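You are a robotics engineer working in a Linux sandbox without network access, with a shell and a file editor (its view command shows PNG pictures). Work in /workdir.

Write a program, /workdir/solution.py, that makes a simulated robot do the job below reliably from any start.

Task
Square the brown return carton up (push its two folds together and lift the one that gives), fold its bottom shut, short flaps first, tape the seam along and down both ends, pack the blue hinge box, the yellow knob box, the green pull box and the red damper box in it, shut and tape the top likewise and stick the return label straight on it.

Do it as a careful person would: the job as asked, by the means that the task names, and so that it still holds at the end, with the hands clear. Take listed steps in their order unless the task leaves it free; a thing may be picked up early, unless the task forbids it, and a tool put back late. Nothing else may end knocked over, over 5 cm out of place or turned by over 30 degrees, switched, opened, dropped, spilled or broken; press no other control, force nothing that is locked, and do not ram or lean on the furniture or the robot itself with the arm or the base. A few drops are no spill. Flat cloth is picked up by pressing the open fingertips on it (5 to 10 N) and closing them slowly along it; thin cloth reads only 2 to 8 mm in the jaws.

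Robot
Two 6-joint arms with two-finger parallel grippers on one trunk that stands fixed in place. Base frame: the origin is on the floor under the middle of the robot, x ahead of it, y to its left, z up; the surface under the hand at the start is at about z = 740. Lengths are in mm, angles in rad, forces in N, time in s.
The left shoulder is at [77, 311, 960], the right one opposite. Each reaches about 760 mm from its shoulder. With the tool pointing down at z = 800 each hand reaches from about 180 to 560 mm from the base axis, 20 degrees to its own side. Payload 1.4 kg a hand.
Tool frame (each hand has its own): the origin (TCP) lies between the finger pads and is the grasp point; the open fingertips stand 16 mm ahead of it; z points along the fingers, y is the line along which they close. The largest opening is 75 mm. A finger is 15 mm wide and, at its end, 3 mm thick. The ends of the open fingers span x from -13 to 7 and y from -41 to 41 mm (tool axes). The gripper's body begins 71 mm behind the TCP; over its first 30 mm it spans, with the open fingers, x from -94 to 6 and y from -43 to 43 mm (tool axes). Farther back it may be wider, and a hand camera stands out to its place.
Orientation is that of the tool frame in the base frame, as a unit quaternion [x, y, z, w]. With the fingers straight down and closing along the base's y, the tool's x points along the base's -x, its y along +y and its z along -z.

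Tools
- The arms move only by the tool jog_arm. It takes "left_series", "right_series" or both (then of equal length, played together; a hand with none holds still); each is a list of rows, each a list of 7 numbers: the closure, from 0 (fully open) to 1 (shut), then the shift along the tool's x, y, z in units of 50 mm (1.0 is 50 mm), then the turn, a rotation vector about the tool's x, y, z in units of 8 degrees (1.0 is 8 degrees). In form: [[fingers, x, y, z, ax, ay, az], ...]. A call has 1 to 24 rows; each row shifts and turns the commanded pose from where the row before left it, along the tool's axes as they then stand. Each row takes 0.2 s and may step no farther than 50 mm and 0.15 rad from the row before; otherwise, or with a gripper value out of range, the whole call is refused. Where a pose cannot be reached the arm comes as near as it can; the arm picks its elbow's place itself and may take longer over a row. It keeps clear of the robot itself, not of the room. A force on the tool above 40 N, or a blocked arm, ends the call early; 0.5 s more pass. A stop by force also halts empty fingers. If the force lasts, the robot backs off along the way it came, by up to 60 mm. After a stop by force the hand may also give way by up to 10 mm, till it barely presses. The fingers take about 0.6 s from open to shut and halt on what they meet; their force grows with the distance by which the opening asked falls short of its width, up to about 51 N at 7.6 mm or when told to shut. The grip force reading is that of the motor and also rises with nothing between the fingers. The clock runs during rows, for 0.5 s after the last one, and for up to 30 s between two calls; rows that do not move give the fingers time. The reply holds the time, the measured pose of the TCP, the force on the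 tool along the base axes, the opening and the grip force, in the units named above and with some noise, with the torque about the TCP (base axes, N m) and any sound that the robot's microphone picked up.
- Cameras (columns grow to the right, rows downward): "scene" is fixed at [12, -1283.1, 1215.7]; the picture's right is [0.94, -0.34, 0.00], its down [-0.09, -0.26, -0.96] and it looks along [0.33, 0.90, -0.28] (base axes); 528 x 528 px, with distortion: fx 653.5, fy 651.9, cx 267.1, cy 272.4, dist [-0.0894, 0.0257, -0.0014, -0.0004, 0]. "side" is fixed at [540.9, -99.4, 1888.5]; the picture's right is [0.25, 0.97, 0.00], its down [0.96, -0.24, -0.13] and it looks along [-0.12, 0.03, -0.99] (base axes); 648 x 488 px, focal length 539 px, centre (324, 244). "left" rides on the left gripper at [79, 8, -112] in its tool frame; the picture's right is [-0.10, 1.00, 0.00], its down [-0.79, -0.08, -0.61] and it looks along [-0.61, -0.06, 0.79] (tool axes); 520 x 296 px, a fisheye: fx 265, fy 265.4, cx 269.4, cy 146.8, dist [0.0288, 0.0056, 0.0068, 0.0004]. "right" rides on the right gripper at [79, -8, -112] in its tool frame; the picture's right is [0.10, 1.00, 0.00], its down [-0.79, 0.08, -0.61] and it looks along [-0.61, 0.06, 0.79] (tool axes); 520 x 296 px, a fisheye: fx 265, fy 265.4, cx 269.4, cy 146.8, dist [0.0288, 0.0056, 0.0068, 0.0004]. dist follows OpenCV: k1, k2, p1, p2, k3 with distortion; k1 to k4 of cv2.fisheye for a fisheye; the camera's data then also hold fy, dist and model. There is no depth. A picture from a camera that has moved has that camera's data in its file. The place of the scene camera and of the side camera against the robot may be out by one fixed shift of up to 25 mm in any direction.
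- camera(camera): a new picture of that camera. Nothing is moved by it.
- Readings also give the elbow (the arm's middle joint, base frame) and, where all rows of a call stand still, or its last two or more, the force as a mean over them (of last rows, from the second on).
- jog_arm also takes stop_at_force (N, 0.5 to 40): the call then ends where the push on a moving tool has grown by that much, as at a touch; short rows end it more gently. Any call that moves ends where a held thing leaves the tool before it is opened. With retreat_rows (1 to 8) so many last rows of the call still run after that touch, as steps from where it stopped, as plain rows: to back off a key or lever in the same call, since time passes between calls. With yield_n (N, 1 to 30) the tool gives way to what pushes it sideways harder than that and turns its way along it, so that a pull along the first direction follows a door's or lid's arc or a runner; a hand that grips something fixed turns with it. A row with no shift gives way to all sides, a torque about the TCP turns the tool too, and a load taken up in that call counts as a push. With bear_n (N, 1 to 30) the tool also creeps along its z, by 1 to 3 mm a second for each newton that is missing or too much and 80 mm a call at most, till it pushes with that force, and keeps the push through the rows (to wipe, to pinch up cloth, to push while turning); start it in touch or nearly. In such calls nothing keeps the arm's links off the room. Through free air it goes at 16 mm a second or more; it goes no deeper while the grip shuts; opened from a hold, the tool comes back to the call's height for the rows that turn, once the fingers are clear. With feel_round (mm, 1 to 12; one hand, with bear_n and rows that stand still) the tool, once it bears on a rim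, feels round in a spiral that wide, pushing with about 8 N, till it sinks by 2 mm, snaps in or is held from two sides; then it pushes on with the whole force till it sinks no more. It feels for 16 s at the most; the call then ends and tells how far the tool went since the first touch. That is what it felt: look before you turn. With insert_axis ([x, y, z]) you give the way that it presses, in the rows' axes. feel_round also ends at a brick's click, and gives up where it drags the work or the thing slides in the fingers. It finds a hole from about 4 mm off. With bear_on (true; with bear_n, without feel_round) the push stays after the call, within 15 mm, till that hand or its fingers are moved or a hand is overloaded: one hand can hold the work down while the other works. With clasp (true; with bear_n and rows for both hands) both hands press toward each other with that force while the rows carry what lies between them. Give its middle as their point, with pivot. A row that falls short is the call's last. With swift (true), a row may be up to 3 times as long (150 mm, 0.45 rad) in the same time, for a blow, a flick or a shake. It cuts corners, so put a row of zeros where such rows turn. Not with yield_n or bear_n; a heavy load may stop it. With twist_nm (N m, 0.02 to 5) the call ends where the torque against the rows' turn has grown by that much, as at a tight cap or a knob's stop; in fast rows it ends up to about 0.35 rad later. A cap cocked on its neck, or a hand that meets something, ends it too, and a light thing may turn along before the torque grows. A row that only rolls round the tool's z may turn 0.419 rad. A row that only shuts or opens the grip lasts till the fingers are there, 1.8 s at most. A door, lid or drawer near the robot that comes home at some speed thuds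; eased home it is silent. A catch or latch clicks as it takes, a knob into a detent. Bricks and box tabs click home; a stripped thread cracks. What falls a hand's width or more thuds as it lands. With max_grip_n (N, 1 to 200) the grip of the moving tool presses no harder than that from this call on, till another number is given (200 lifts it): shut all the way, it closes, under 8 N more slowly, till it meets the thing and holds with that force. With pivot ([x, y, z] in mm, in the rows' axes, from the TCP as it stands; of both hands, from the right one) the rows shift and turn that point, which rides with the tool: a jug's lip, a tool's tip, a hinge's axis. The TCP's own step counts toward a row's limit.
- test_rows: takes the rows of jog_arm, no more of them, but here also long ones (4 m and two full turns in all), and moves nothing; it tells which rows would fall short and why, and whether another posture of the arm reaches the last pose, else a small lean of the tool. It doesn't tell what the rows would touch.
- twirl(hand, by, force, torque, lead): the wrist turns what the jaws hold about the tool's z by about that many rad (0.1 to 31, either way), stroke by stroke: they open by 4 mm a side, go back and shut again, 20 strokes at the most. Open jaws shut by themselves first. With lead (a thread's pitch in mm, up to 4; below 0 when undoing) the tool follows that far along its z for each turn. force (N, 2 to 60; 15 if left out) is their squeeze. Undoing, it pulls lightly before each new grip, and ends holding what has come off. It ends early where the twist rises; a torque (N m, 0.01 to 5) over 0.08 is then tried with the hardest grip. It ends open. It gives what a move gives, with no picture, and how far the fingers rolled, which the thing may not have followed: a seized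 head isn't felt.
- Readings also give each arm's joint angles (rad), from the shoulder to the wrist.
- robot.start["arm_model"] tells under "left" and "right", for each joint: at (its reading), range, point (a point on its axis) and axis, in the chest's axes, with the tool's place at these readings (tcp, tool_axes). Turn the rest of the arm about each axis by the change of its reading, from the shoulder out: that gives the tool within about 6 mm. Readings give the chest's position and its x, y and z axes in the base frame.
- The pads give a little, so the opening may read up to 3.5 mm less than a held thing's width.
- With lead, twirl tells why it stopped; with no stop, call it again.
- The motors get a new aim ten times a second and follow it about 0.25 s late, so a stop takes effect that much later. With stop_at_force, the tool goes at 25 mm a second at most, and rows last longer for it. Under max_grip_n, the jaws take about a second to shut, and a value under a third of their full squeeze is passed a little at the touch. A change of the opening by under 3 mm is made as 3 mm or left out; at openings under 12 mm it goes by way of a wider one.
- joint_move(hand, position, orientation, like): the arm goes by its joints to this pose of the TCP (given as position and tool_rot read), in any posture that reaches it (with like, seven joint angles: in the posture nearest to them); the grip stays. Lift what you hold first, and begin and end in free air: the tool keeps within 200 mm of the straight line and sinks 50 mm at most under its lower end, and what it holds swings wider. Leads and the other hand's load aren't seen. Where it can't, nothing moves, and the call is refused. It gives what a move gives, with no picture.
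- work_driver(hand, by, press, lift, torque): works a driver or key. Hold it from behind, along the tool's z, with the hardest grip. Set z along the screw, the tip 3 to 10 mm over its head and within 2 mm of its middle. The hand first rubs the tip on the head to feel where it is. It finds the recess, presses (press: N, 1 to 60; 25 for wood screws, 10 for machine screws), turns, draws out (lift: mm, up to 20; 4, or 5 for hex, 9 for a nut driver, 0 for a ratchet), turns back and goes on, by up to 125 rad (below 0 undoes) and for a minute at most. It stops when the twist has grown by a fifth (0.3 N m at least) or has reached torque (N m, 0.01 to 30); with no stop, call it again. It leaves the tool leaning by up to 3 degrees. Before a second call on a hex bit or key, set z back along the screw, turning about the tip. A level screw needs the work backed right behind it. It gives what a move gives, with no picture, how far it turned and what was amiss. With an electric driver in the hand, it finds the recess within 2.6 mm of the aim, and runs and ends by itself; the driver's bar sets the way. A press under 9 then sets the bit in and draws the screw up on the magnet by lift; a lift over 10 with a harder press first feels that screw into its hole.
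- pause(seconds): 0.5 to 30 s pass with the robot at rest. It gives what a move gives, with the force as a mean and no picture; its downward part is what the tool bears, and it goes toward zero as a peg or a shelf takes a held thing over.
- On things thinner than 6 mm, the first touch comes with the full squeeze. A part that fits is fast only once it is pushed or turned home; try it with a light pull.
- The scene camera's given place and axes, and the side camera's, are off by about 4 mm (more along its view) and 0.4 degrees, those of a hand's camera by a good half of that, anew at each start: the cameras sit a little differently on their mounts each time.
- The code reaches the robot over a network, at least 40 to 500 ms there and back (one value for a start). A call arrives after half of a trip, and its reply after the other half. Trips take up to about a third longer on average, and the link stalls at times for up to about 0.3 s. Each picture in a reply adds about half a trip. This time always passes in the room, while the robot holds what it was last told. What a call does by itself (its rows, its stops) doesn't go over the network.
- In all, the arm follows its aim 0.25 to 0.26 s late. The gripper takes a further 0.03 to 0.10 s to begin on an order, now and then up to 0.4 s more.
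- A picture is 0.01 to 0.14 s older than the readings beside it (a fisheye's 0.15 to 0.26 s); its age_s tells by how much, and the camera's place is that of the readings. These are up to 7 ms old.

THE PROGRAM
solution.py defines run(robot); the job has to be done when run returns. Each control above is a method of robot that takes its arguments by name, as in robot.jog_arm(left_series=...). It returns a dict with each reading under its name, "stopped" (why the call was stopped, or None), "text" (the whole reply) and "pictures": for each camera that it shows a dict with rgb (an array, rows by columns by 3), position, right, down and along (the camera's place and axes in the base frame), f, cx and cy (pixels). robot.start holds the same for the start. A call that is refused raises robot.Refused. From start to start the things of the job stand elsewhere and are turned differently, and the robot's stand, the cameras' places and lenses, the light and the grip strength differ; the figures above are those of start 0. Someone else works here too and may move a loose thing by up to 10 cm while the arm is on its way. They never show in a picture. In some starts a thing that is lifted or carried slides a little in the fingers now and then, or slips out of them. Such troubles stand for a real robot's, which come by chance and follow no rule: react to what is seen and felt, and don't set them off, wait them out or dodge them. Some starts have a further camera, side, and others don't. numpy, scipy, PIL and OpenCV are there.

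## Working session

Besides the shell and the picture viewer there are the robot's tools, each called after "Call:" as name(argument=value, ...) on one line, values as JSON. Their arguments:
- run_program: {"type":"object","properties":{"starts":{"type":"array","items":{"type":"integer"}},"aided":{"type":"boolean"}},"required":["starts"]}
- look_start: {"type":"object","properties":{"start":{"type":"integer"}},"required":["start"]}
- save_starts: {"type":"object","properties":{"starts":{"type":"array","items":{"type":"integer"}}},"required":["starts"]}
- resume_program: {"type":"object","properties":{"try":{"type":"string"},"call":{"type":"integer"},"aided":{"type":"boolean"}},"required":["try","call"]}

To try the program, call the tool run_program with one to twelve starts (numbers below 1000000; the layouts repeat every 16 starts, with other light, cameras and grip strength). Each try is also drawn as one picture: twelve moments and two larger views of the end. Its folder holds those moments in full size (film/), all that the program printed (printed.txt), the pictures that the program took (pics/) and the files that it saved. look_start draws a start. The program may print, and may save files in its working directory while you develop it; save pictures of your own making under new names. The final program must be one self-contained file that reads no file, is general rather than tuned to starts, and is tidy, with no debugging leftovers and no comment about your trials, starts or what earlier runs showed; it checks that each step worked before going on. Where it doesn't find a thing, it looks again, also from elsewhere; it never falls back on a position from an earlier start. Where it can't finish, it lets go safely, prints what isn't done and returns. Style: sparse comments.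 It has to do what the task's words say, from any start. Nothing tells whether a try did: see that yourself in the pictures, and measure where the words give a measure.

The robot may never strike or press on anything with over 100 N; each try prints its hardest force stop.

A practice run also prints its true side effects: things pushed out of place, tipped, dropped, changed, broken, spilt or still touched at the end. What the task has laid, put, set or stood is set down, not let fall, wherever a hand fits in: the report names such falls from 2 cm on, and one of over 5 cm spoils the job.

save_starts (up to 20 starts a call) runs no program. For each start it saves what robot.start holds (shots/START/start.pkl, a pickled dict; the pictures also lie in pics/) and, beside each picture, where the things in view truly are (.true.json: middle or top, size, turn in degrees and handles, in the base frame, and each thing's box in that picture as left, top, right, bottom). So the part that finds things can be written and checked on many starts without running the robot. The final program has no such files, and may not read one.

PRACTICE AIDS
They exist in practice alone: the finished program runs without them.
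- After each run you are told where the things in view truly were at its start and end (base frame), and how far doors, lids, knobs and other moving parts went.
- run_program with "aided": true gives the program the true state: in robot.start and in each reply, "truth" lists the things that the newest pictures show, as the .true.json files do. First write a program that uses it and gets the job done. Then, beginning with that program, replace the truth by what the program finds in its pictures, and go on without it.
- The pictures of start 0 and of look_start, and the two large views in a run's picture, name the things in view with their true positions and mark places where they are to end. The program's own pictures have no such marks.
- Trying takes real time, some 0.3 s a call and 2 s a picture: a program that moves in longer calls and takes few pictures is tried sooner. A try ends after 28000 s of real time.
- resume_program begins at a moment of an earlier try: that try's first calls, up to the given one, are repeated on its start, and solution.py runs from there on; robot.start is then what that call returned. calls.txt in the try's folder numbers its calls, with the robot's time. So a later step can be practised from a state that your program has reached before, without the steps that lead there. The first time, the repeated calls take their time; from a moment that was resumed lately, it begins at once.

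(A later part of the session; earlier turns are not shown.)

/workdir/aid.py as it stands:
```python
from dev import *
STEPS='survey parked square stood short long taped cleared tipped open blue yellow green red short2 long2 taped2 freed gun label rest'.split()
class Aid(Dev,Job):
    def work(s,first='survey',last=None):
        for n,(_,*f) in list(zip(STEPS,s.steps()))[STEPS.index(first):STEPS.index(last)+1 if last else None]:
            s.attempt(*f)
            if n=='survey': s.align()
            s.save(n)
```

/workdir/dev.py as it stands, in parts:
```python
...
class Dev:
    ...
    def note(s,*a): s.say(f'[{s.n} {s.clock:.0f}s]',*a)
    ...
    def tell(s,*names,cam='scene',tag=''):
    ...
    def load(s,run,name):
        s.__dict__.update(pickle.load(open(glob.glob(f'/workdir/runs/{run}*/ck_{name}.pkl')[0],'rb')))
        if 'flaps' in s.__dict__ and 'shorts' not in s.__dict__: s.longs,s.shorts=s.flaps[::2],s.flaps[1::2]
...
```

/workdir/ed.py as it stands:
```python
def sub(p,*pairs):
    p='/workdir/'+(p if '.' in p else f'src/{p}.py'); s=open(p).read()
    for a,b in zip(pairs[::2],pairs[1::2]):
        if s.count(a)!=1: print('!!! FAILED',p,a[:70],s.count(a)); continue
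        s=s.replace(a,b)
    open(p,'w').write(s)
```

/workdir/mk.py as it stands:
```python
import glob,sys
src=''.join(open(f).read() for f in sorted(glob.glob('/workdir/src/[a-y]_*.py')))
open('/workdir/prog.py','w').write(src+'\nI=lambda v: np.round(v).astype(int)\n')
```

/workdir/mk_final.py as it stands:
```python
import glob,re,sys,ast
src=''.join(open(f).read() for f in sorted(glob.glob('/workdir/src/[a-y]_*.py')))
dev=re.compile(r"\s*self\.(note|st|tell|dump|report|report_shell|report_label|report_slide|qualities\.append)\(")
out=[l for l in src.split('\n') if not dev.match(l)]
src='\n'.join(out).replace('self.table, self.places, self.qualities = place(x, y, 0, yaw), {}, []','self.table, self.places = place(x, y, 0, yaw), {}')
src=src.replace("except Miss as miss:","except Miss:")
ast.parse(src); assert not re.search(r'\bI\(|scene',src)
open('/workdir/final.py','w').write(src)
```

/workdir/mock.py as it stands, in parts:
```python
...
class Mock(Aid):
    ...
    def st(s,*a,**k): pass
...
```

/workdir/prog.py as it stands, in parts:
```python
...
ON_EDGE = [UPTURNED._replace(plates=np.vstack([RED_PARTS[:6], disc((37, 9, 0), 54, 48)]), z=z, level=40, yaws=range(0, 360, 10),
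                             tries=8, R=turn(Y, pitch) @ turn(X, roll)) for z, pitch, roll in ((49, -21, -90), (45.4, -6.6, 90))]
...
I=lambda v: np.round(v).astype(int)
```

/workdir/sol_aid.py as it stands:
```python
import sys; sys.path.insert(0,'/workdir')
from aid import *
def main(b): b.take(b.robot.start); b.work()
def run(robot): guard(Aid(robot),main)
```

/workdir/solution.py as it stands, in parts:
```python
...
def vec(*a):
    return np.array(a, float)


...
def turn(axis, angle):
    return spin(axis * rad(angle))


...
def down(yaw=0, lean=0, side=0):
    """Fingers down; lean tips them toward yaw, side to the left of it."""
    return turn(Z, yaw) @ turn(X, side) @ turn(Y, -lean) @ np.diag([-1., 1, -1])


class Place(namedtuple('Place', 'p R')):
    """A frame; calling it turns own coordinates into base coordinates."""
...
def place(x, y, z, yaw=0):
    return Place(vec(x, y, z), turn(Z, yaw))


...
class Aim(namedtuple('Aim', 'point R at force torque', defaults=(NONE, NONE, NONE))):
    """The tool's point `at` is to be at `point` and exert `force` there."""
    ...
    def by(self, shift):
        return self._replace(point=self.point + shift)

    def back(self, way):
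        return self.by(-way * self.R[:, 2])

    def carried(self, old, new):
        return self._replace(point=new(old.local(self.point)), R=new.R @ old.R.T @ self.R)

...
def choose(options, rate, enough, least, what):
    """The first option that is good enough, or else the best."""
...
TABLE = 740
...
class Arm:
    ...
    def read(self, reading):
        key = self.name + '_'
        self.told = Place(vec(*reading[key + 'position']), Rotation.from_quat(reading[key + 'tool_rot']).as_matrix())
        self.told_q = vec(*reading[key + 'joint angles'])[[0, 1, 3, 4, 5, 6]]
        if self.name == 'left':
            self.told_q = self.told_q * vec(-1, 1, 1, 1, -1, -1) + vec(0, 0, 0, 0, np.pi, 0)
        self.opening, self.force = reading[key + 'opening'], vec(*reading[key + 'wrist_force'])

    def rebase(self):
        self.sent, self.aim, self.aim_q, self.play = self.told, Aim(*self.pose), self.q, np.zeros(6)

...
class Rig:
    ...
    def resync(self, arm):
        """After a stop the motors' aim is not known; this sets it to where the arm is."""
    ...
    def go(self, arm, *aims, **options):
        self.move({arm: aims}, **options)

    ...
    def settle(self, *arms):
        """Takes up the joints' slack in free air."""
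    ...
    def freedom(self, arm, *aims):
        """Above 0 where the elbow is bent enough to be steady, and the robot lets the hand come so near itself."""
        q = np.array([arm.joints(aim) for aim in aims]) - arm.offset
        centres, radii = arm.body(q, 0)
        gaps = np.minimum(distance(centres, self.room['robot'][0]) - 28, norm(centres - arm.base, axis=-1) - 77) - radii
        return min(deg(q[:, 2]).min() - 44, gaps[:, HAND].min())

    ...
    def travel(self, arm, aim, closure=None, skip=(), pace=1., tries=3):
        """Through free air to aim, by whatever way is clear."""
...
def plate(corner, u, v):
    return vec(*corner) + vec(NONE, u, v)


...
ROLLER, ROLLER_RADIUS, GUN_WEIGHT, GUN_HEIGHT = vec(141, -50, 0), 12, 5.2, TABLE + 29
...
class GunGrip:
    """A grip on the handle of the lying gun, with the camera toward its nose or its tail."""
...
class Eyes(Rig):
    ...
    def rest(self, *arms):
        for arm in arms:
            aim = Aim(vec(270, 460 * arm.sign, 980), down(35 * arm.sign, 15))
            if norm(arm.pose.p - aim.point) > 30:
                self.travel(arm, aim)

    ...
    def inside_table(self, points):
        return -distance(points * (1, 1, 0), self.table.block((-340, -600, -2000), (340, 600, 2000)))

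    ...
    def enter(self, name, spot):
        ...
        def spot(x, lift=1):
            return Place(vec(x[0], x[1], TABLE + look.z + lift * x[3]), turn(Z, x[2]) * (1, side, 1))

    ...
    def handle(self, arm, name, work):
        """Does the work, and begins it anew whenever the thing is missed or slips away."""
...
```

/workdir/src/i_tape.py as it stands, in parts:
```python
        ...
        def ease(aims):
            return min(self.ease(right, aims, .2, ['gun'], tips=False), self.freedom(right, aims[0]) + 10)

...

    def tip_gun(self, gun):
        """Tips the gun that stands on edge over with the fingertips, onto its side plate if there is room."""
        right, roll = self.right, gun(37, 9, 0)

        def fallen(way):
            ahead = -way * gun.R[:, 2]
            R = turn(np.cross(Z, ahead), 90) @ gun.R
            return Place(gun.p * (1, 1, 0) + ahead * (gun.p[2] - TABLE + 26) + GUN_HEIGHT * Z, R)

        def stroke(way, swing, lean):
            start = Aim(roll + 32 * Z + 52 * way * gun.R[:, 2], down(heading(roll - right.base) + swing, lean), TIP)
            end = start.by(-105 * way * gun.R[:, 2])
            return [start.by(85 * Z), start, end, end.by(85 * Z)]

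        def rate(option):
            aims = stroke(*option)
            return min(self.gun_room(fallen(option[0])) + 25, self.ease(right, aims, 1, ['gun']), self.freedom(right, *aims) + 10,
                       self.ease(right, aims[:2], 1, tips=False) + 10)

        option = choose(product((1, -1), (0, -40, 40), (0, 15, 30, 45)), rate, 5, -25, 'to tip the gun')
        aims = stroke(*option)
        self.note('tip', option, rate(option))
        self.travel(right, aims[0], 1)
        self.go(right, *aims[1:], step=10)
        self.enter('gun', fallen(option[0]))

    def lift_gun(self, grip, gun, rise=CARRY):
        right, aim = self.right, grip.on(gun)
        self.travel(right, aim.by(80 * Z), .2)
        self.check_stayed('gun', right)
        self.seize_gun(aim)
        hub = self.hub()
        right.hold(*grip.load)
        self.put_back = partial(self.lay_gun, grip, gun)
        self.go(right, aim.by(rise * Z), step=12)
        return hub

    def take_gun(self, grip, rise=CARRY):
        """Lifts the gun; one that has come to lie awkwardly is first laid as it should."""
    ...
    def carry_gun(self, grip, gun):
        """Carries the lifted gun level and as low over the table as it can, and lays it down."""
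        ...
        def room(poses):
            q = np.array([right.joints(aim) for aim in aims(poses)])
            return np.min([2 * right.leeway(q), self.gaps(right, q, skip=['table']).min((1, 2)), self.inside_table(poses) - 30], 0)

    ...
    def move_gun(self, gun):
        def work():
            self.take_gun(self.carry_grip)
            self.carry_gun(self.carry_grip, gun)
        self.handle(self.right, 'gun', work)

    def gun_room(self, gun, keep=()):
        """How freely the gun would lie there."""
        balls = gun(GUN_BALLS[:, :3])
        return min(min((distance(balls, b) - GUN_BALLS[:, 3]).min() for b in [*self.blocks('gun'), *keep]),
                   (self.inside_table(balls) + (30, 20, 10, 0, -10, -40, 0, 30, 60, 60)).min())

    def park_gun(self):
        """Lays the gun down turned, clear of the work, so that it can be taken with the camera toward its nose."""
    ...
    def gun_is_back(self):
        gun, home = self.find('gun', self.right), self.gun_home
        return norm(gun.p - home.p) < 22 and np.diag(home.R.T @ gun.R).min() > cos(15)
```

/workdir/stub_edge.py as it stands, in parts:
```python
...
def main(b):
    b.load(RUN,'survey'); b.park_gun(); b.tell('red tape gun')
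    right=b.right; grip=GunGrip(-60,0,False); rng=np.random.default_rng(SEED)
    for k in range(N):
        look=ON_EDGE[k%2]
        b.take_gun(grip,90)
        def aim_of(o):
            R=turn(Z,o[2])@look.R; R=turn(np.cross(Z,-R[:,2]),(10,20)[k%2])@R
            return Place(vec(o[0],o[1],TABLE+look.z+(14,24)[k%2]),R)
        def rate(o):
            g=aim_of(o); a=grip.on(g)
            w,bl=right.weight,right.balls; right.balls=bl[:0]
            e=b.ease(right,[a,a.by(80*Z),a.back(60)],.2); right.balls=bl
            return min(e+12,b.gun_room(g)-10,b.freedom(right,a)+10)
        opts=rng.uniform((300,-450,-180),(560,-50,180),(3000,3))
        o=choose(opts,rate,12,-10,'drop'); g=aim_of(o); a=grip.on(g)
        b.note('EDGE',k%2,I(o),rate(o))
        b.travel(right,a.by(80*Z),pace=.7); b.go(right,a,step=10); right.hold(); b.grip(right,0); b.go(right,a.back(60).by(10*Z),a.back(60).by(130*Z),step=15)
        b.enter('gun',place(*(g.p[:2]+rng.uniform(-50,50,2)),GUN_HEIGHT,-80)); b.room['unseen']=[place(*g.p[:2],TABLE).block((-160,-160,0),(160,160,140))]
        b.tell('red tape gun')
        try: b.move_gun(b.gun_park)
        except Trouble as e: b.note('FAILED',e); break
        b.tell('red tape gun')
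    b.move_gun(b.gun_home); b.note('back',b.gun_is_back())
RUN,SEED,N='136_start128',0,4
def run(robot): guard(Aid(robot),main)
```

Call:
resume_program(try="136_start128", call=113, aided=true)

```text
start 128: the program ran to its end; ended at 747 s after 230 calls; force stops 0; side effects: none; picture: runs/139_start128/film.png
truly, at the start (base frame, mm): brown return carton middle [417.0, -74.0, 742.0], turned -14.0 degrees; blue hinge box middle [365.0, 320.0, 759.0], turned 141.0 degrees; brown return carton inside top [406.0, -117.0, 818.0], turned -14.0 degrees; yellow knob box middle [632.0, 295.0, 759.0], turned -140.0 degrees; green pull box middle [611.0, 143.0, 755.0], turned -161.0 degrees; red damper box middle [434.0, 185.0, 754.0], turned -39.0 degrees; return label middle [471.0, -536.0, 815.0], turned -78.0 degrees; brown return carton left bottom flap middle [362.0, -148.0, 748.0], turned to 0.0 degrees (shut 90.0, open 0.0); brown return carton front bottom flap middle [395.0, -160.0, 742.0], turned to 0.0 degrees (shut 90.0, open 0.0); brown return carton left wall middle [383.0, -66.0, 748.0], turned to 2.0 degrees (shut 90.0, open 0.0); brown return carton left top flap middle [404.0, 17.0, 748.0], turned to 0.0 degrees (shut 90.0, open 0.0); brown return carton front top flap middle [439.0, 12.0, 742.0], turned to 0.0 degrees (shut 90.0, open 0.0); red tape gun middle [468.0, -315.0, 769.0], turned -12.0 degrees; brown return carton back bottom flap middle [540.0, -197.0, 751.0], turned to 0.0 degrees (shut 90.0, open 0.0); brown return carton back wall middle [562.0, -111.0, 751.0], turned to 178.0 degrees (shut 90.0, open 0.0); brown return carton right bottom flap middle [575.0, -202.0, 744.0], turned to -0.0 degrees (shut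 90.0, open 0.0)
truly, at the end (base frame, mm): brown return carton middle [417.0, -74.0, 742.0], turned -14.0 degrees; blue hinge box middle [365.0, 320.0, 759.0], turned 141.0 degrees; brown return carton inside top [406.0, -117.0, 818.0], turned -14.0 degrees; yellow knob box middle [632.0, 295.0, 759.0], turned -140.0 degrees; green pull box middle [611.0, 143.0, 755.0], turned -161.0 degrees; red damper box middle [434.0, 185.0, 754.0], turned -39.0 degrees; return label middle [471.0, -536.0, 815.0], turned -78.0 degrees; red tape gun middle [462.0, -315.0, 769.0], turned -13.0 degrees; label feeder middle [497.0, -530.0, 777.0], turned -78.0 degrees; brown return carton back bottom flap middle [540.0, -197.0, 751.0], turned to 0.0 degrees (shut 90.0, open 0.0); brown return carton front bottom flap middle [395.0, -160.0, 742.0], turned to 0.0 degrees (shut 90.0, open 0.0); brown return carton right bottom flap middle [575.0, -202.0, 744.0], turned to -0.0 degrees (shut 90.0, open 0.0); brown return carton left bottom flap middle [362.0, -148.0, 748.0], turned to 0.0 degrees (shut 90.0, open 0.0); brown return carton back wall middle [562.0, -111.0, 751.0], turned to 178.0 degrees (shut 90.0, open 0.0); brown return carton left wall middle [383.0, -66.0, 748.0], turned to 2.0 degrees (shut 90.0, open 0.0); brown return carton back top flap middle [584.0, -25.0, 751.0], turned to 0.0 degrees (shut 90.0, open 0.0)
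truly, parts that move: brown return carton left bottom flap turns from 90 (shut) to 0 (open) degrees: 0 at the start, 0 to 0 on the way, 0 at the end; brown return carton front bottom flap turns from 90 (shut) to 0 (open) degrees: 0 at the start, 0 to 0 on the way, 0 at the end; brown return carton left wall turns from 90 (shut) to 0 (open) degrees: 2 at the start, 2 to 2 on the way, 2 at the end; brown return carton left top flap turns from 90 (shut) to 0 (open) degrees: 0 at the start, 0 to 0 on the way, 0 at the end; brown return carton front top flap turns from 90 (shut) to 0 (open) degrees: 0 at the start, 0 to 0 on the way, 0 at the end; brown return carton back bottom flap turns from 90 (shut) to 0 (open) degrees: 0 at the start, 0 to 0 on the way, 0 at the end; brown return carton back wall turns from 90 (shut) to 0 (open) degrees: 178 at the start, 178 to 178 on the way, 178 at the end; brown return carton right bottom flap turns from 90 (shut) to 0 (open) degrees: -0 at the start, -0 to -0 on the way, -0 at the end
```

```bash
cd /workdir && cp final.py solution.py; cat runs/139*/log.txt | cut -c1-220
```

```text
[113 211s] park [ 320. -400.  769.] -80.0
[125 230s] found gun [ 459 -317  -12] err [0 1 0] q80 up [  0   0 100] tilt 0
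[128 236s] found gun hover [ 459 -320  -12] err [ 0 -3  0] q71
[130 240s] gun r [ 390 -319  762] miss [1 0 0] [0 0 0] F [-1  1  2] o 22
[133 244s] carry 50 [[459, -317, -12], [342, -291, -61], [320, -400, -80]]
[140 255s]  carton [408 -76 742] yaw -14 tilt 0 | lw 2 | red tape gun [ 320 -403  769] -80.0 0
[152 272s] found gun [ 319 -404  -80] err [-1 -1  0] q84 up [  0   0 100] tilt 0
[155 280s] found gun hover [ 320 -405  -80] err [ 0 -2  0] q85
[159 286s] gun r [ 294 -350  762] miss [-2  2  0] [1 0 0] F [-2  0 10] o 22
[162 291s] EDGE 0 [ 450 -372    9] 20.85002517470958
[167 304s]  carton [408 -76 742] yaw -14 tilt 0 | lw 2 | red tape gun [ 450 -370  789] 8.0 90
[179 323s] lies [np.float64(0.43), np.float64(0.06), np.float64(0.46), np.float64(0.81), np.float64(0.67)]
[179 323s] found gun [ 448 -370    8] err [-2  0  0] q81 up [ 36 -93   0] tilt 90
[179 323s] tip (-1, 0, 15) 10.999999999999998
[194 362s] lies [np.float64(0.35), np.float64(0.34), np.float64(0.42), np.float64(0.75), np.float64(0.46)]
[194 362s] found gun [ 436 -295   26] err [-1 -1  0] q75 up [ 36 -93   0] tilt 90
[194 362s] tip (1, 0, 15) 18.59752923064556
[209 403s] lies [np.float64(0.33), np.float64(0.33), np.float64(0.38), np.float64(0.73), np.float64(0.45)]
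[209 403s] found gun [ 459 -349    4] err [-2 -1  1] q73 up [ 36 -93   0] tilt 90
[209 403s] tip (1, 0, 15) 9.773343905392295
[224 443s] lies [np.float64(0.37), np.float64(0.31), np.float64(0.46), np.float64(0.83), np.float64(0.47)]
[224 443s] found gun [ 460 -411  -16] err [-1 -2  0] q83 up [ 36 -93   0] tilt 90
[224 443s] tip (-1, 0, 15) 7.68701942614689
[239 486s] lies [np.float64(0.34), np.float64(0.33), np.float64(0.41), np.float64(0.85), np.float64(0.69)]
[239 486s] found gun [ 477 -342    6] err [ 0 -2  0] q85 up [ 36 -93   0] tilt 90
[239 486s] tip (1, 0, 15) 13.253958976178843
[242 506s] FAILED the gun does not come to lie as it should
[254 526s] lies [np.float64(0.36), np.float64(0.32), np.float64(0.57), np.float64(0.77), np.float64(0.41)]
[254 526s] found gun [ 479 -403  -16] err [-2 -1  0] q77 up [ 36 -93   0] tilt 90
[254 526s] tip (-1, 0, 15) 8.109742726671795
[269 569s] lies [np.float64(0.35), np.float64(0.37), np.float64(0.43), np.float64(0.81), np.float64(0.48)]
[269 569s] found gun [ 494 -336    6] err [-2 -2  1] q81 up [ 36 -93   0] tilt 90
[269 569s] tip (1, 0, 15) 18.95641353661922
[285 618s] lies [np.float64(0.26), np.float64(0.27), np.float64(0.46), np.float64(0.7), np.float64(0.43)]
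[285 618s] found gun [ 496 -396  -15] err [-3  0  0] q70 up [ 36 -93   0] tilt 90
[285 618s] tip (-1, 0, 15) 9.250188892066967
[300 657s] lies [np.float64(0.37), np.float64(0.36), np.float64(0.39), np.float64(0.87), np.float64(0.51)]
[300 657s] found gun [ 511 -329    6] err [-1 -2  0] q87 up [ 36 -93   0] tilt 90
[300 657s] tip (1, 0, 15) 10.889907194003058
[315 702s] found gun [ 512 -411   -8] err [-1 -2  0] q81 up [  0   0 100] tilt 0
[318 708s] found gun hover [ 511 -410   -8] err [-2 -1  0] q72
[322 715s] gun r [ 442 -417  757] miss [ 2 -1  5] [ 0 -1  0] F [0 2 7] o 22
[325 719s] carry 50 [[512, -411, -8], [458, -317, -12]]
[343 747s] found gun [ 452 -318  -13] err [-1 -1  0] q84 up [  0   0 100] tilt 0
[343 747s] back True
```

```bash
cd /workdir && python3 - <<'EOF'
s=open('src/i_tape.py').read()
a=s.index('    def tip_gun(self, gun):'); b=s.index('    def lift_gun(')
s=s[:a]+'''    def tip_gun(self, gun):
        """Takes the gun that stands on edge by its roll and leans it over, onto its side plate if there is room."""
        right, roll = self.right, gun(37, 9, 0)

        def leaning(way, angle):
            ahead = -way * gun.R[:, 2]
            foot, R = vec(*roll[:2], TABLE) + 27 * ahead, turn(np.cross(Z, ahead), angle)
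            return Place(foot + R @ (gun.p - foot), R @ gun.R)

        def stroke(way, most, flip, lean):
            grip = Aim(roll + 42 * Z, down(gun.yaw + flip, lean))
            arc = [grip.carried(gun, leaning(way, angle)) for angle in range(0, most + 1, 5)]
            return [grip.by(70 * Z), *arc, arc[-1].back(45), arc[-1].back(45).by(70 * Z)]

        def rate(option):
            aims = stroke(*option)
            return min(self.gun_room(leaning(option[0], 90)) + 25, self.ease(right, aims, 0, ['gun'], tips=False),
                       self.freedom(right, *aims) + 10)

        option = choose(product((1, -1), (70, 55, 45), (180, 0), (0, 15, 30, -15, 45)), rate, 5, -20, 'to lean the gun over')
        over, grip, *arc, back, clear = stroke(*option)
        self.note('tip', option, rate(option))
        self.travel(right, over, 0)
        self.go(right, grip.by(32 * Z), step=15)
        self.settle(right)
        self.go(right, grip, step=8)
        self.grip(right, 1, 30)
        self.st('roll', right)
        self.go(right, *arc, step=8)
        self.st('leant', right); self.tell('red tape gun')
        self.grip(right, 0)
        self.go(right, back, clear, step=10)
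        self.enter('gun', leaning(option[0], 90))

'''+s[b:]
open('src/i_tape.py','w').write(s)
s=open('stub_edge.py').read()
s=s.replace("b.load(RUN,'survey'); b.park_gun(); b.tell('red tape gun')","""b.load(RUN,'survey'); b.gun_home=b.places['gun']; b.gun_park=place(320,-400,GUN_HEIGHT,-80); b.carry_grip=GunGrip(-66,10,False)
    for a in b.arms: a.read(b.robot.start); a.rebase(); a.adrift=True; a.closure=0; b.resync(a)
    b.enter('gun',place(430,-350,GUN_HEIGHT,-80)); b.take_gun(b.carry_grip); b.carry_gun(b.carry_grip,b.gun_park)""")
s=s.replace("k%2","(k+1)%2").replace("0,4\n","1,3\n").replace("    b.move_gun(b.gun_home); b.note('back',b.gun_is_back())\n","")
open('stub_edge.py','w').write(s)
EOF
python3 mk.py; cp stub_edge.py solution.py; sed -n 160,172p runs/139*/calls.txt
```

```text
160 287.8 s pause
161 288.1 s camera
162 290.8 s jog_arm
163 296.2 s jog_arm
164 298.7 s jog_arm
165 300.3 s jog_arm
166 303.8 s jog_arm
167 304.2 s camera
168 308.2 s jog_arm
169 309.6 s pause
170 310.0 s camera
171 311.7 s jog_arm
172 313.0 s pause
```

Call:
resume_program(try="139_start128", call=166, aided=true)

```text
start 128: the program ran to its end; ended at 407 s after 41 calls; force stops 0; side effects: none; picture: runs/140_start128/film.png
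truly, at the start (base frame, mm): brown return carton middle [417.0, -74.0, 742.0], turned -14.0 degrees; blue hinge box middle [365.0, 320.0, 759.0], turned 141.0 degrees; brown return carton inside top [406.0, -117.0, 818.0], turned -14.0 degrees; yellow knob box middle [632.0, 295.0, 759.0], turned -140.0 degrees; green pull box middle [611.0, 143.0, 755.0], turned -161.0 degrees; red damper box middle [434.0, 185.0, 754.0], turned -39.0 degrees; return label middle [471.0, -536.0, 815.0], turned -78.0 degrees; brown return carton left bottom flap middle [362.0, -148.0, 748.0], turned to 0.0 degrees (shut 90.0, open 0.0); brown return carton front bottom flap middle [395.0, -160.0, 742.0], turned to 0.0 degrees (shut 90.0, open 0.0); brown return carton left wall middle [383.0, -66.0, 748.0], turned to 2.0 degrees (shut 90.0, open 0.0); brown return carton left top flap middle [404.0, 17.0, 748.0], turned to 0.0 degrees (shut 90.0, open 0.0); brown return carton front top flap middle [439.0, 12.0, 742.0], turned to 0.0 degrees (shut 90.0, open 0.0); red tape gun middle [468.0, -315.0, 769.0], turned -12.0 degrees; brown return carton back bottom flap middle [540.0, -197.0, 751.0], turned to 0.0 degrees (shut 90.0, open 0.0); brown return carton back wall middle [562.0, -111.0, 751.0], turned to 178.0 degrees (shut 90.0, open 0.0); brown return carton right bottom flap middle [575.0, -202.0, 744.0], turned to -0.0 degrees (shut 90.0, open 0.0)
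truly, at the end (base frame, mm): brown return carton middle [417.0, -74.0, 742.0], turned -14.0 degrees; blue hinge box middle [365.0, 320.0, 759.0], turned 141.0 degrees; brown return carton inside top [406.0, -117.0, 818.0], turned -14.0 degrees; yellow knob box middle [632.0, 295.0, 759.0], turned -140.0 degrees; green pull box middle [611.0, 143.0, 755.0], turned -161.0 degrees; red damper box middle [434.0, 185.0, 754.0], turned -39.0 degrees; return label middle [471.0, -536.0, 815.0], turned -78.0 degrees; red tape gun middle [421.0, -312.0, 768.0], turned 48.0 degrees; label feeder middle [496.0, -530.0, 777.0], turned -78.0 degrees; brown return carton front bottom flap middle [395.0, -160.0, 742.0], turned to 0.4 degrees (shut 90.0, open 0.0); brown return carton left bottom flap middle [362.0, -148.0, 748.0], turned to -0.0 degrees (shut 90.0, open 0.0); brown return carton back bottom flap middle [540.0, -197.0, 751.0], turned to 0.5 degrees (shut 90.0, open 0.0); brown return carton right bottom flap middle [575.0, -202.0, 744.0], turned to -0.1 degrees (shut 90.0, open 0.0); brown return carton left wall middle [383.0, -65.0, 748.0], turned to 2.0 degrees (shut 90.0, open 0.0); brown return carton back wall middle [562.0, -111.0, 751.0], turned to 178.0 degrees (shut 90.0, open 0.0); brown return carton left top flap middle [404.0, 17.0, 748.0], turned to 0.0 degrees (shut 90.0, open 0.0)
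truly, parts that move: brown return carton left bottom flap turns from 90 (shut) to 0 (open) degrees: 0 at the start, 0 to 0 on the way, -0 at the end; brown return carton front bottom flap turns from 90 (shut) to 0 (open) degrees: 0 at the start, 0 to 0.4 on the way, 0.4 at the end; brown return carton left wall turns from 90 (shut) to 0 (open) degrees: 2 at the start, 2 to 2 on the way, 2 at the end; brown return carton left top flap turns from 90 (shut) to 0 (open) degrees: 0 at the start, 0 to 0 on the way, 0 at the end; brown return carton front top flap turns from 90 (shut) to 0 (open) degrees: 0 at the start, 0 to 0.2 on the way, 0.2 at the end; brown return carton back bottom flap turns from 90 (shut) to 0 (open) degrees: 0 at the start, 0 to 0.8 on the way, 0.5 at the end; brown return carton back wall turns from 90 (shut) to 0 (open) degrees: 178 at the start, 178 to 178 on the way, 178 at the end; brown return carton right bottom flap turns from 90 (shut) to 0 (open) degrees: -0 at the start, -0.1 to -0 on the way, -0.1 at the end
```

```bash
cd /workdir && cp final.py solution.py; cat runs/140*/log.txt | cut -c1-220 | sed 's/np.float64//g'
```

```text
[127 323s] lies [(0.3), (0.12), (0.38), (0.68), (0.52)]
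[127 323s] found gun [ 449 -372    8] err [-2 -1  0] q68 up [ 36 -93   0] tilt 90
[127 323s] tip (-1, 70, 0, 15) 9.0
[133 348s] roll r [ 486 -367  836] miss [0 1 0] [0 0 0] F [-1  0  1] o 54
[135 356s] leant r [ 471 -258  799] miss [ 0 -2  0] [-1  0  0] F [-2 -2  0] o 54
[136 356s]  carton [408 -76 742] yaw -14 tilt 0 | lw 2 | red tape gun [ 441 -307  780] 27.0 160
[150 380s] lies [(0.45), (0.36), (0.52), (0.3), (0.27)]
[150 380s] found gun [ 417 -313   48] err [ 1 -1  0] q52 up [  0   0 100] tilt 174
[150 380s] overturn (False, -10, 20, -0.3) [ 310 -400  769] 75.0 0
[153 403s] gun r [ 314 -397  760] miss [3 0 2] [0 0 0] F [0 1 0] o 23
[154 406s] stopped in row 5 (right hand): the held thing left the tool; the commanded pose is now the measured one
[154 406s] le "solution.py", line 6, in main
    b.enter('gun',place(430,-350,GUN_HEIGHT,-80)); b.take_gun(b.carry_grip); b.carry_gun(b.carry_grip,b.gun_park)
                                                   ~~~~~~~~~~^^^^^^^^^^^^^^
  File "/workdir/prog.py", line 1785, in take_gun
    self.overturn_gun(gun)
    ~~~~~~~~~~~~~~~~~^^^^^
  File "/workdir/prog.py", line 1727, in overturn_gun
    self.go(right, *up[1:], step=12)
    ~~~~~~~^^^^^^^^^^^^^^^^^^^^^^^^^
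  File "/workdir/prog.py", line 440, in go
    self.move({arm: aims}, **options)
    ~~~~~~~~~^^^^^^^^^^^^^^^^^^^^^^^^
  File "/workdir/prog.py", line 437, in move
    self.play(rows, **options)
    ~~~~~~~~~^^^^^^^^^^^^^^^^^
  File "/workdir/prog.py", line 426, in play
    raise (Miss if let_go else Trouble)(reply['stopped'])
prog.Miss: stopped in row 5 (right hand): the held thing left the tool; the commanded pose is now the measured one
```

```bash
cd /workdir && python3 - <<'EOF'
s=open('src/i_tape.py').read()
a=s.index('    def tip_gun(self, gun):'); b=s.index('    def lift_gun(')
s=s[:a]+'''    def tip_gun(self, gun):
        """Takes the gun that stands on edge by its roll, slides it to where there is room and leans it onto its side plate."""
        right, roll = self.right, gun(37, 9, 0)

        def leaning(spot, angle):
            foot, R = spot(37, 9, -27) * (1, 1, 0) + TABLE * Z, turn(np.cross(spot.R[:, 2], Z), angle)
            return Place(foot + R @ (spot.p - foot), R @ spot.R)

        def stroke(spot, most, flip, lean):
            grip = Aim(roll + 42 * Z, down(gun.yaw + flip, lean))
            arc = [grip.carried(gun, leaning(spot, angle)) for angle in np.linspace(0, most, 8)]
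            return [grip.by(70 * Z), grip, *arc, arc[-1].back(45), arc[-1].back(45).by(70 * Z)]

        def slid(x, y, yaw):
            return Place(gun.p + (x, y, 0), turn(Z, yaw) @ gun.R)

        def free(shift):
            room = min(self.gun_room(slid(*shift * part)) for part in (.3, .6, 1))
            return room > min(self.gun_room(gun), 5) - 5 and self.gun_room(leaning(slid(*shift), 90)) > 0

        def rate(option):
            aims = stroke(*option)
            return min(self.ease(right, aims, 0, ['gun'], tips=False), self.freedom(right, *aims) + 10)

        shifts = sorted(vec(*product(range(-160, 161, 40), range(-160, 161, 40), range(-60, 61, 30))), key=norm)
        spots = [slid(*shift) for shift in islice(filter(free, shifts), 40)]
        option = choose(product(spots, (70, 50), (180, 0), (0, 15, 30, 45)), rate, 5, -15, 'to lean the gun over')
        over, grip, *arc, back, clear = stroke(*option)
        self.note('tip', I(option[0].p - gun.p), round(option[0].yaw - gun.yaw), option[1:], rate(option))
        self.travel(right, over, 0)
        self.go(right, grip.by(32 * Z), step=15)
        self.settle(right)
        self.go(right, grip, step=8)
        self.grip(right, 1)
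        self.st('roll', right)
        self.go(right, *arc, step=10, swing=5)
        self.st('leant', right); self.tell('red tape gun')
        self.grip(right, 0)
        self.go(right, back, clear, step=10)
        self.enter('gun', leaning(option[0], 90))

'''+s[b:]
open('src/i_tape.py','w').write(s)
s=open('stub_edge.py').read()
s=s.replace("b.take_gun(b.carry_grip); b.carry_gun(b.carry_grip,b.gun_park)","b.move_gun(b.gun_park)")
s=s.replace("b.take_gun(grip,90)","b.handle(right,'gun',lambda: b.take_gun(grip,90))")
open('stub_edge.py','w').write(s)
EOF
python3 mk.py; cp stub_edge.py solution.py; cat > t59.py <<'EOF'
from mock import *
import time
rng=np.random.default_rng(0); ok=0;n=0
for d,ck in [(d,ck) for d in sorted(glob.glob('runs/136_*'))[::2] for ck in ('long','freed')]:
    lay=int(d.split('start')[1])%16
    for k in range(4):
        m=Mock(lay); m.__dict__.update(pickle.load(open(d+f'/ck_{ck}.pkl','rb'))); m.T={}; m.verbose=0; m.busy='gun'; m.rest(m.left)
        look=ON_EDGE[k%2]
        while True:
            g=Place(vec(*rng.uniform((280,-480),(560,-150)),TABLE+look.z),turn(Z,rng.uniform(-180,180))@look.R)
            if m.gun_room(g)>0 and m.inside_table(g.p)>40: break
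        m.enter('gun',g); out=[]; m.note=lambda *a: a[0]=='tip' and out.extend(a[1:]); t=time.time(); n+=1
        try: m.tip_gun(g); ok+=1
        except Trouble as e: out.append(e)
        print(lay,ck,I(g.p[:2]),round(g.yaw),*out,round(time.time()-t,1),[b[:50] for b in m.bad][:2])
print(ok,n)
EOF
OMP_NUM_THREADS=1 python3 t59.py | cut -c1-200 | sed 's/  */ /g'
```

```text
13 long [ 364 -341] -170 [ 40 -40 0] 30 (50, 180, 15) 15.907968262696926 0.5 []
13 long [ 555 -254] 54 [-160 -120 0] -30 (50, 0, 45) -3.4349920447177666 0.6 []
13 long [ 380 -291] -64 [0 0 0] 0 (50, 0, 0) 9.01380688874169 0.4 []
13 long [ 304 -205] 103 no room or reach to lean the gun over 0.2 []
13 freed [ 374 -430] -18 [0 0 0] 0 (70, 0, 45) 12.257281682263173 0.2 []
13 freed [ 393 -414] -147 [-40 80 0] -30 (50, 180, 30) 8.296825777579194 0.4 []
13 freed [ 336 -169] -49 [ 40 -40 0] 0 (50, 0, 0) 21.120583559150425 0.2 []
13 freed [ 399 -275] 178 [0 0 0] 0 (70, 180, 30) 13.604838121194796 0.2 []
15 long [ 361 -287] 19 [ 0 40 0] -60 (50, 0, 15) 2.033236588272551 0.3 []
15 long [ 366 -391] 131 [ 0 -40 0] 30 (50, 180, 15) 8.62714880206179 0.3 []
15 long [ 427 -451] 173 [-80 -40 0] -30 (50, 180, 15) 12.220133689849481 0.3 []
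15 long [ 300 -315] 88 [ 80 -120 0] 60 (50, 180, 15) 28.755712609129063 0.3 []
15 freed [ 494 -178] -134 [80 0 0] 0 (50, 180, 45) 10.971598210632436 0.2 []
15 freed [ 306 -289] -109 [40 40 0] -60 (50, 180, 15) 15.880735162253742 0.3 []
15 freed [ 331 -162] 108 no room or reach to lean the gun over 0.3 []
15 freed [ 415 -212] 37 [ 0 -40 0] 0 (50, 0, 30) 14.290689866294862 0.2 []
1 long [ 440 -449] -39 [ 0 40 0] -30 (50, 0, 15) 35.45055109482479 0.4 []
1 long [ 531 -288] -166 [-120 0 0] 0 (50, 180, 30) 5.651954990310275 0.3 []
1 long [ 378 -424] -39 [40 40 0] -30 (50, 0, 0) 28.066651267915013 0.3 []
1 long [ 426 -339] -165 [ 0 40 0] 0 (50, 180, 45) 41.57144557788783 0.2 []
1 freed [ 514 -230] 69 [40 80 0] -60 (50, 0, 30) 9.260615017299902 0.3 []
1 freed [ 536 -208] -116 [0 0 0] -60 (50, 180, 30) 6.947164672378371 0.2 []
1 freed [ 391 -413] 158 [ 0 -80 0] 0 (50, 180, 15) 23.20538510729561 0.2 []
1 freed [ 428 -405] 100 [ 0 40 0] -30 (50, 0, 0) 27.58344283137535 0.2 []
3 long [ 392 -383] -80 [ 0 80 0] 30 (50, 0, 0) 38.970874084240194 0.3 []
3 long [ 446 -368] -71 no room or reach to lean the gun over 0.3 []
3 long [ 463 -398] 156 no room or reach to lean the gun over 0.3 []
3 long [ 366 -404] 54 no room or reach to lean the gun over 0.2 []
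3 freed [ 354 -195] -83 [40 0 0] 30 (50, 0, 0) 38.34260380114354 0.2 []
3 freed [ 385 -324] -102 [ 0 120 0] -60 (70, 180, 45) 16.073819178073837 0.5 []
3 freed [ 412 -184] -15 [0 0 0] 0 (70, 0, 0) 12.496799604588917 0.2 []
3 freed [ 369 -186] -84 [0 0 0] -60 (50, 180, 45) 30.21268425111853 0.3 []
5 long [ 331 -222] -82 no room or reach to lean the gun over 0.2 []
5 long [ 315 -200] -87 no room or reach to lean the gun over 0.2 []
5 long [ 303 -263] 78 no room or reach to lean the gun over 0.2 []
5 long [ 527 -290] -27 [160 -40 0] 30 (50, 0, 45) -11.71120550668584 1.1 []
5 freed [ 351 -208] 52 [ 0 40 0] -30 (50, 0, 15) 12.953097872823047 0.2 []
5 freed [ 534 -232] -2 [40 0 0] 0 (50, 0, 45) 7.594675786452179 0.2 []
5 freed [ 528 -189] 18 [0 0 0] -30 (50, 0, 30) 18.024166503241773 0.1 []
5 freed [ 530 -196] 12 [ 40 -40 0] 0 (50, 0, 30) 12.258129845770974 0.2 []
7 long [ 304 -332] -75 [ 0 -40 0] 30 (50, 0, 0) 8.902189730877957 0.4 []
7 long [ 543 -298] 152 [80 80 0] -330 (50, 180, 30) 5.918262304969726 0.3 []
7 long [ 280 -321] 39 [ 40 -40 0] -60 (50, 0, 15) 21.380374242788868 0.4 []
7 long [ 306 -400] 109 [ 40 -40 0] 30 (50, 180, 0) 6.52897651235606 0.4 []
7 freed [ 358 -247] 16 [-40 0 0] -30 (50, 0, 0) 17.447670642233128 0.2 []
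7 freed [ 403 -263] -175 [0 0 0] 0 (70, 180, 45) 8.384598626775151 0.2 []
7 freed [ 325 -383] 65 [ 0 -40 0] -60 (50, 0, 45) 18.374366126307955 0.3 []
7 freed [ 302 -445] 128 [40 0 0] 0 (50, 180, 0) 9.801808960181013 0.2 []
40 48
```

```bash
cd /workdir && python3 - <<'EOF'
from ed import sub
sub('i_tape','range(-160, 161, 40), range(-160, 161, 40), range(-60, 61, 30)','range(-200, 201, 40), range(-200, 201, 40), range(-90, 91, 30)','filter(free, shifts), 40)','filter(free, shifts), 120)','min(self.gun_room(gun), 5) - 5 and','min(self.gun_room(gun), 0) - 8 and')
EOF
python3 mk.py; OMP_NUM_THREADS=1 python3 t59.py | cut -c1-200 | sed 's/  */ /g' | grep "no room\|^[0-9]* [0-9]*$"; cp stub_edge.py solution.py
```

```text
3 long [ 446 -368] -71 no room or reach to lean the gun over 0.6 []
3 long [ 463 -398] 156 no room or reach to lean the gun over 0.5 []
5 long [ 331 -222] -82 no room or reach to lean the gun over 0.3 []
5 long [ 315 -200] -87 no room or reach to lean the gun over 0.3 []
5 long [ 303 -263] 78 no room or reach to lean the gun over 0.3 []
43 48
```

Call:
resume_program(try="139_start128", call=166, aided=true)

```text
start 128: the program ran to its end; ended at 751 s after 242 calls; force stops 0; side effects: none; picture: runs/141_start128/film.png
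truly, at the start (base frame, mm): brown return carton middle [417.0, -74.0, 742.0], turned -14.0 degrees; blue hinge box middle [365.0, 320.0, 759.0], turned 141.0 degrees; brown return carton inside top [406.0, -117.0, 818.0], turned -14.0 degrees; yellow knob box middle [632.0, 295.0, 759.0], turned -140.0 degrees; green pull box middle [611.0, 143.0, 755.0], turned -161.0 degrees; red damper box middle [434.0, 185.0, 754.0], turned -39.0 degrees; return label middle [471.0, -536.0, 815.0], turned -78.0 degrees; brown return carton left bottom flap middle [362.0, -148.0, 748.0], turned to 0.0 degrees (shut 90.0, open 0.0); brown return carton front bottom flap middle [395.0, -160.0, 742.0], turned to 0.0 degrees (shut 90.0, open 0.0); brown return carton left wall middle [383.0, -66.0, 748.0], turned to 2.0 degrees (shut 90.0, open 0.0); brown return carton left top flap middle [404.0, 17.0, 748.0], turned to 0.0 degrees (shut 90.0, open 0.0); brown return carton front top flap middle [439.0, 12.0, 742.0], turned to 0.0 degrees (shut 90.0, open 0.0); red tape gun middle [468.0, -315.0, 769.0], turned -12.0 degrees; brown return carton back bottom flap middle [540.0, -197.0, 751.0], turned to 0.0 degrees (shut 90.0, open 0.0); brown return carton back wall middle [562.0, -111.0, 751.0], turned to 178.0 degrees (shut 90.0, open 0.0); brown return carton right bottom flap middle [575.0, -202.0, 744.0], turned to -0.0 degrees (shut 90.0, open 0.0)
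truly, at the end (base frame, mm): brown return carton middle [417.0, -71.0, 742.0], turned -13.0 degrees; blue hinge box middle [365.0, 320.0, 759.0], turned 141.0 degrees; brown return carton inside top [406.0, -114.0, 819.0], turned -13.0 degrees; yellow knob box middle [632.0, 295.0, 759.0], turned -140.0 degrees; green pull box middle [611.0, 143.0, 755.0], turned -161.0 degrees; red damper box middle [434.0, 185.0, 754.0], turned -39.0 degrees; return label middle [462.0, -536.0, 815.0], turned -72.0 degrees; red tape gun middle [325.0, -398.0, 769.0], turned -80.0 degrees; brown return carton left bottom flap middle [363.0, -146.0, 749.0], turned to -0.0 degrees (shut 90.0, open 0.0); brown return carton front bottom flap middle [396.0, -158.0, 742.0], turned to 0.4 degrees (shut 90.0, open 0.0); label feeder middle [486.0, -528.0, 777.0], turned -72.0 degrees; brown return carton back bottom flap middle [542.0, -192.0, 751.0], turned to 0.8 degrees (shut 90.0, open 0.0); brown return carton left wall middle [383.0, -63.0, 748.0], turned to 2.0 degrees (shut 90.0, open 0.0); brown return carton right bottom flap middle [577.0, -196.0, 744.0], turned to -0.4 degrees (shut 90.0, open 0.0); brown return carton back wall middle [563.0, -106.0, 751.0], turned to 178.0 degrees (shut 90.0, open 0.0); brown return carton left top flap middle [402.0, 20.0, 748.0], turned to 0.1 degrees (shut 90.0, open 0.0)
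truly, parts that move: brown return carton left bottom flap turns from 90 (shut) to 0 (open) degrees: 0 at the start, 0 to 0 on the way, -0 at the end; brown return carton front bottom flap turns from 90 (shut) to 0 (open) degrees: 0 at the start, 0 to 0.4 on the way, 0.4 at the end; brown return carton left wall turns from 90 (shut) to 0 (open) degrees: 2 at the start, 2 to 2 on the way, 2 at the end; brown return carton left top flap turns from 90 (shut) to 0 (open) degrees: 0 at the start, 0 to 0.1 on the way, 0.1 at the end; brown return carton front top flap turns from 90 (shut) to 0 (open) degrees: 0 at the start, 0 to 0.4 on the way, 0.3 at the end; brown return carton back bottom flap turns from 90 (shut) to 0 (open) degrees: 0 at the start, 0 to 1.1 on the way, 0.8 at the end; brown return carton back wall turns from 90 (shut) to 0 (open) degrees: 178 at the start, 178 to 178 on the way, 178 at the end; brown return carton right bottom flap turns from 90 (shut) to 0 (open) degrees: -0 at the start, -0.7 to -0 on the way, -0.4 at the end
```

```bash
cd /workdir && cp final.py solution.py; cat runs/141*/log.txt | cut -c1-220 | sed 's/np.float64//g'
```

```text
[127 323s] lies [(0.3), (0.1), (0.39), (0.69), (0.52)]
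[127 323s] found gun [ 448 -371    8] err [-2 -1  0] q69 up [ 36 -93   0] tilt 90
[127 323s] tip [ 0 80  0] 0 (50, 0, 30) 19.002430660378508
[132 345s] roll r [ 485 -365  835] miss [ 1 -1  1] [0 0 0] F [-1  0  1] o 54
[133 350s] leant r [ 496 -370  819] miss [1 2 3] [1 0 0] F [-2  2  0] o 54
[134 350s]  carton [408 -76 742] yaw -14 tilt 0 | lw 2 | red tape gun [ 457 -338  790] -8.0 41
[148 374s] found gun [ 445 -370  -10] err [-2 -1  0] q85 up [  0   0 100] tilt 0
[151 379s] found gun hover [ 446 -372  -10] err [-1 -3  0] q72
[153 383s] gun r [ 376 -375  761] miss [1 0 1] [0 0 0] F [1 1 2] o 22
[156 387s] carry 50 [[445, -370, -10], [435, -339, -13], [340, -309, -59], [320, -400, -80]]
[174 418s] found gun [ 316 -404  -80] err [-2 -1  0] q86 up [  0   0 100] tilt 0
[178 428s] found gun hover [ 318 -404  -80] err [-1 -1  0] q83
[182 434s] gun r [ 292 -351  762] miss [-2  3  0] [1 0 0] F [-2  2 10] o 22
[185 439s] EDGE 1 [ 399 -287  -25] 17.365534214430568
[191 455s]  carton [408 -75 742] yaw -14 tilt 0 | bb 1 lw 2 | red tape gun [ 417 -256  772] -8.0 5
[203 473s] found gun [ 416 -258   -9] err [-1 -2 -1] q83 up [  0   0 100] tilt 5
[206 480s] found gun hover [ 421 -261   -9] err [ 4 -5 -1] q75
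[210 486s] gun r [ 347 -263  761] miss [ 1 -1  1] [0 0 0] F [0 0 0] o 22
[213 490s] carry 50 [[416, -258, -9], [327, -318, -59], [320, -400, -80]]
[220 502s]  carton [408 -75 742] yaw -14 tilt 0 | bb 1 lw 2 | red tape gun [ 319 -408  769] -80.0 0
[232 519s] found gun [ 318 -409  -80] err [-1 -1  0] q83 up [  0   0 100] tilt 0
[235 526s] found gun hover [ 319 -409  -79] err [0 0 1] q82
[239 532s] gun r [ 294 -356  762] miss [-3  3  0] [1 0 0] F [-1  3  7] o 22
[242 537s] EDGE 0 [ 554 -336   35] 14.779169169674006
[248 552s]  carton [408 -75 742] yaw -14 tilt 0 | bb 1 lw 2 | red tape gun [ 551 -336  789] 33.0 90
[260 574s] lies [(0.39), (0.17), (0.54), (0.81), (0.59)]
[260 574s] found gun [ 549 -337   34] err [-2  0  1] q81 up [ 36 -93   0] tilt 90
[260 574s] tip [0 0 0] -30 (50, 0, 45) 8.185393927824283
[266 595s] roll r [ 580 -316  838] miss [ 1  0 -2] [0 0 0] F [0 0 2] o 54
[267 600s] leant r [ 589 -415  820] miss [ 3 -2  2] [ 1 -1  0] F [-3  2 -2] o 54
[268 600s]  carton [408 -75 742] yaw -14 tilt 0 | bb 1 lw 2 | red tape gun [ 551 -377  790] -12.0 40
[282 622s] found gun [ 531 -403  -20] err [-2  0  0] q69 up [  0   0 100] tilt 0
[285 628s] found gun hover [ 533 -407  -20] err [ 0 -3  0] q75
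[288 633s] gun r [ 463 -395  763] miss [ 0 -1 -1] [0 0 0] F [-2  1  1] o 22
[291 637s] carry 50 [[531, -403, -20], [421, -334, -20], [295, -325, -52], [320, -400, -80]]
[298 650s]  carton [408 -75 742] yaw -14 tilt 0 | bb 1 lw 2 | red tape gun [ 323 -412  769] -80.0 0
[310 670s] found gun [ 322 -412  -80] err [-1  0  0] q85 up [  0   0 100] tilt 0
[313 677s] found gun hover [ 323 -413  -79] err [ 0 -1  1] q83
[317 683s] gun r [ 296 -356  764] miss [-1  0 -2] [0 0 0] F [-1  2  7] o 22
[320 687s] EDGE 1 [ 458 -297  -33] 16.943990437034934
[326 702s]  carton [408 -73 746] yaw -13 tilt 2 | bb 1 lw 2 | red tape gun [ 487 -257  773] -19.0 6
[338 722s] found gun [ 486 -259  -20] err [-1 -2 -1] q78 up [  0   0 100] tilt 6
[341 729s] found gun hover [ 489 -260  -20] err [ 1 -3 -1] q76
[345 735s] gun r [ 421 -250  762] miss [-2 -3  0] [-1  0  0] F [ 0 -1  0] o 22
[348 739s] carry 50 [[486, -259, -20], [381, -263, -56], [320, -400, -80]]
[355 751s]  carton [408 -73 742] yaw -13 tilt 0 | lw 2 | red tape gun [ 316 -400  769] -80.0 0
```

```bash
cd /workdir && cp final.py final_135_keep.py && cp -r src src_142 && python3 mk.py && python3 mk_final.py && python3 -m pyflakes final.py 2>/dev/null | head; awk 'length>140' final.py | wc -l; ./mm parked rest 15 6 | tail -30; cp sol_aid.py solution.py
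```

```text
0
layout 15
layout 6
```

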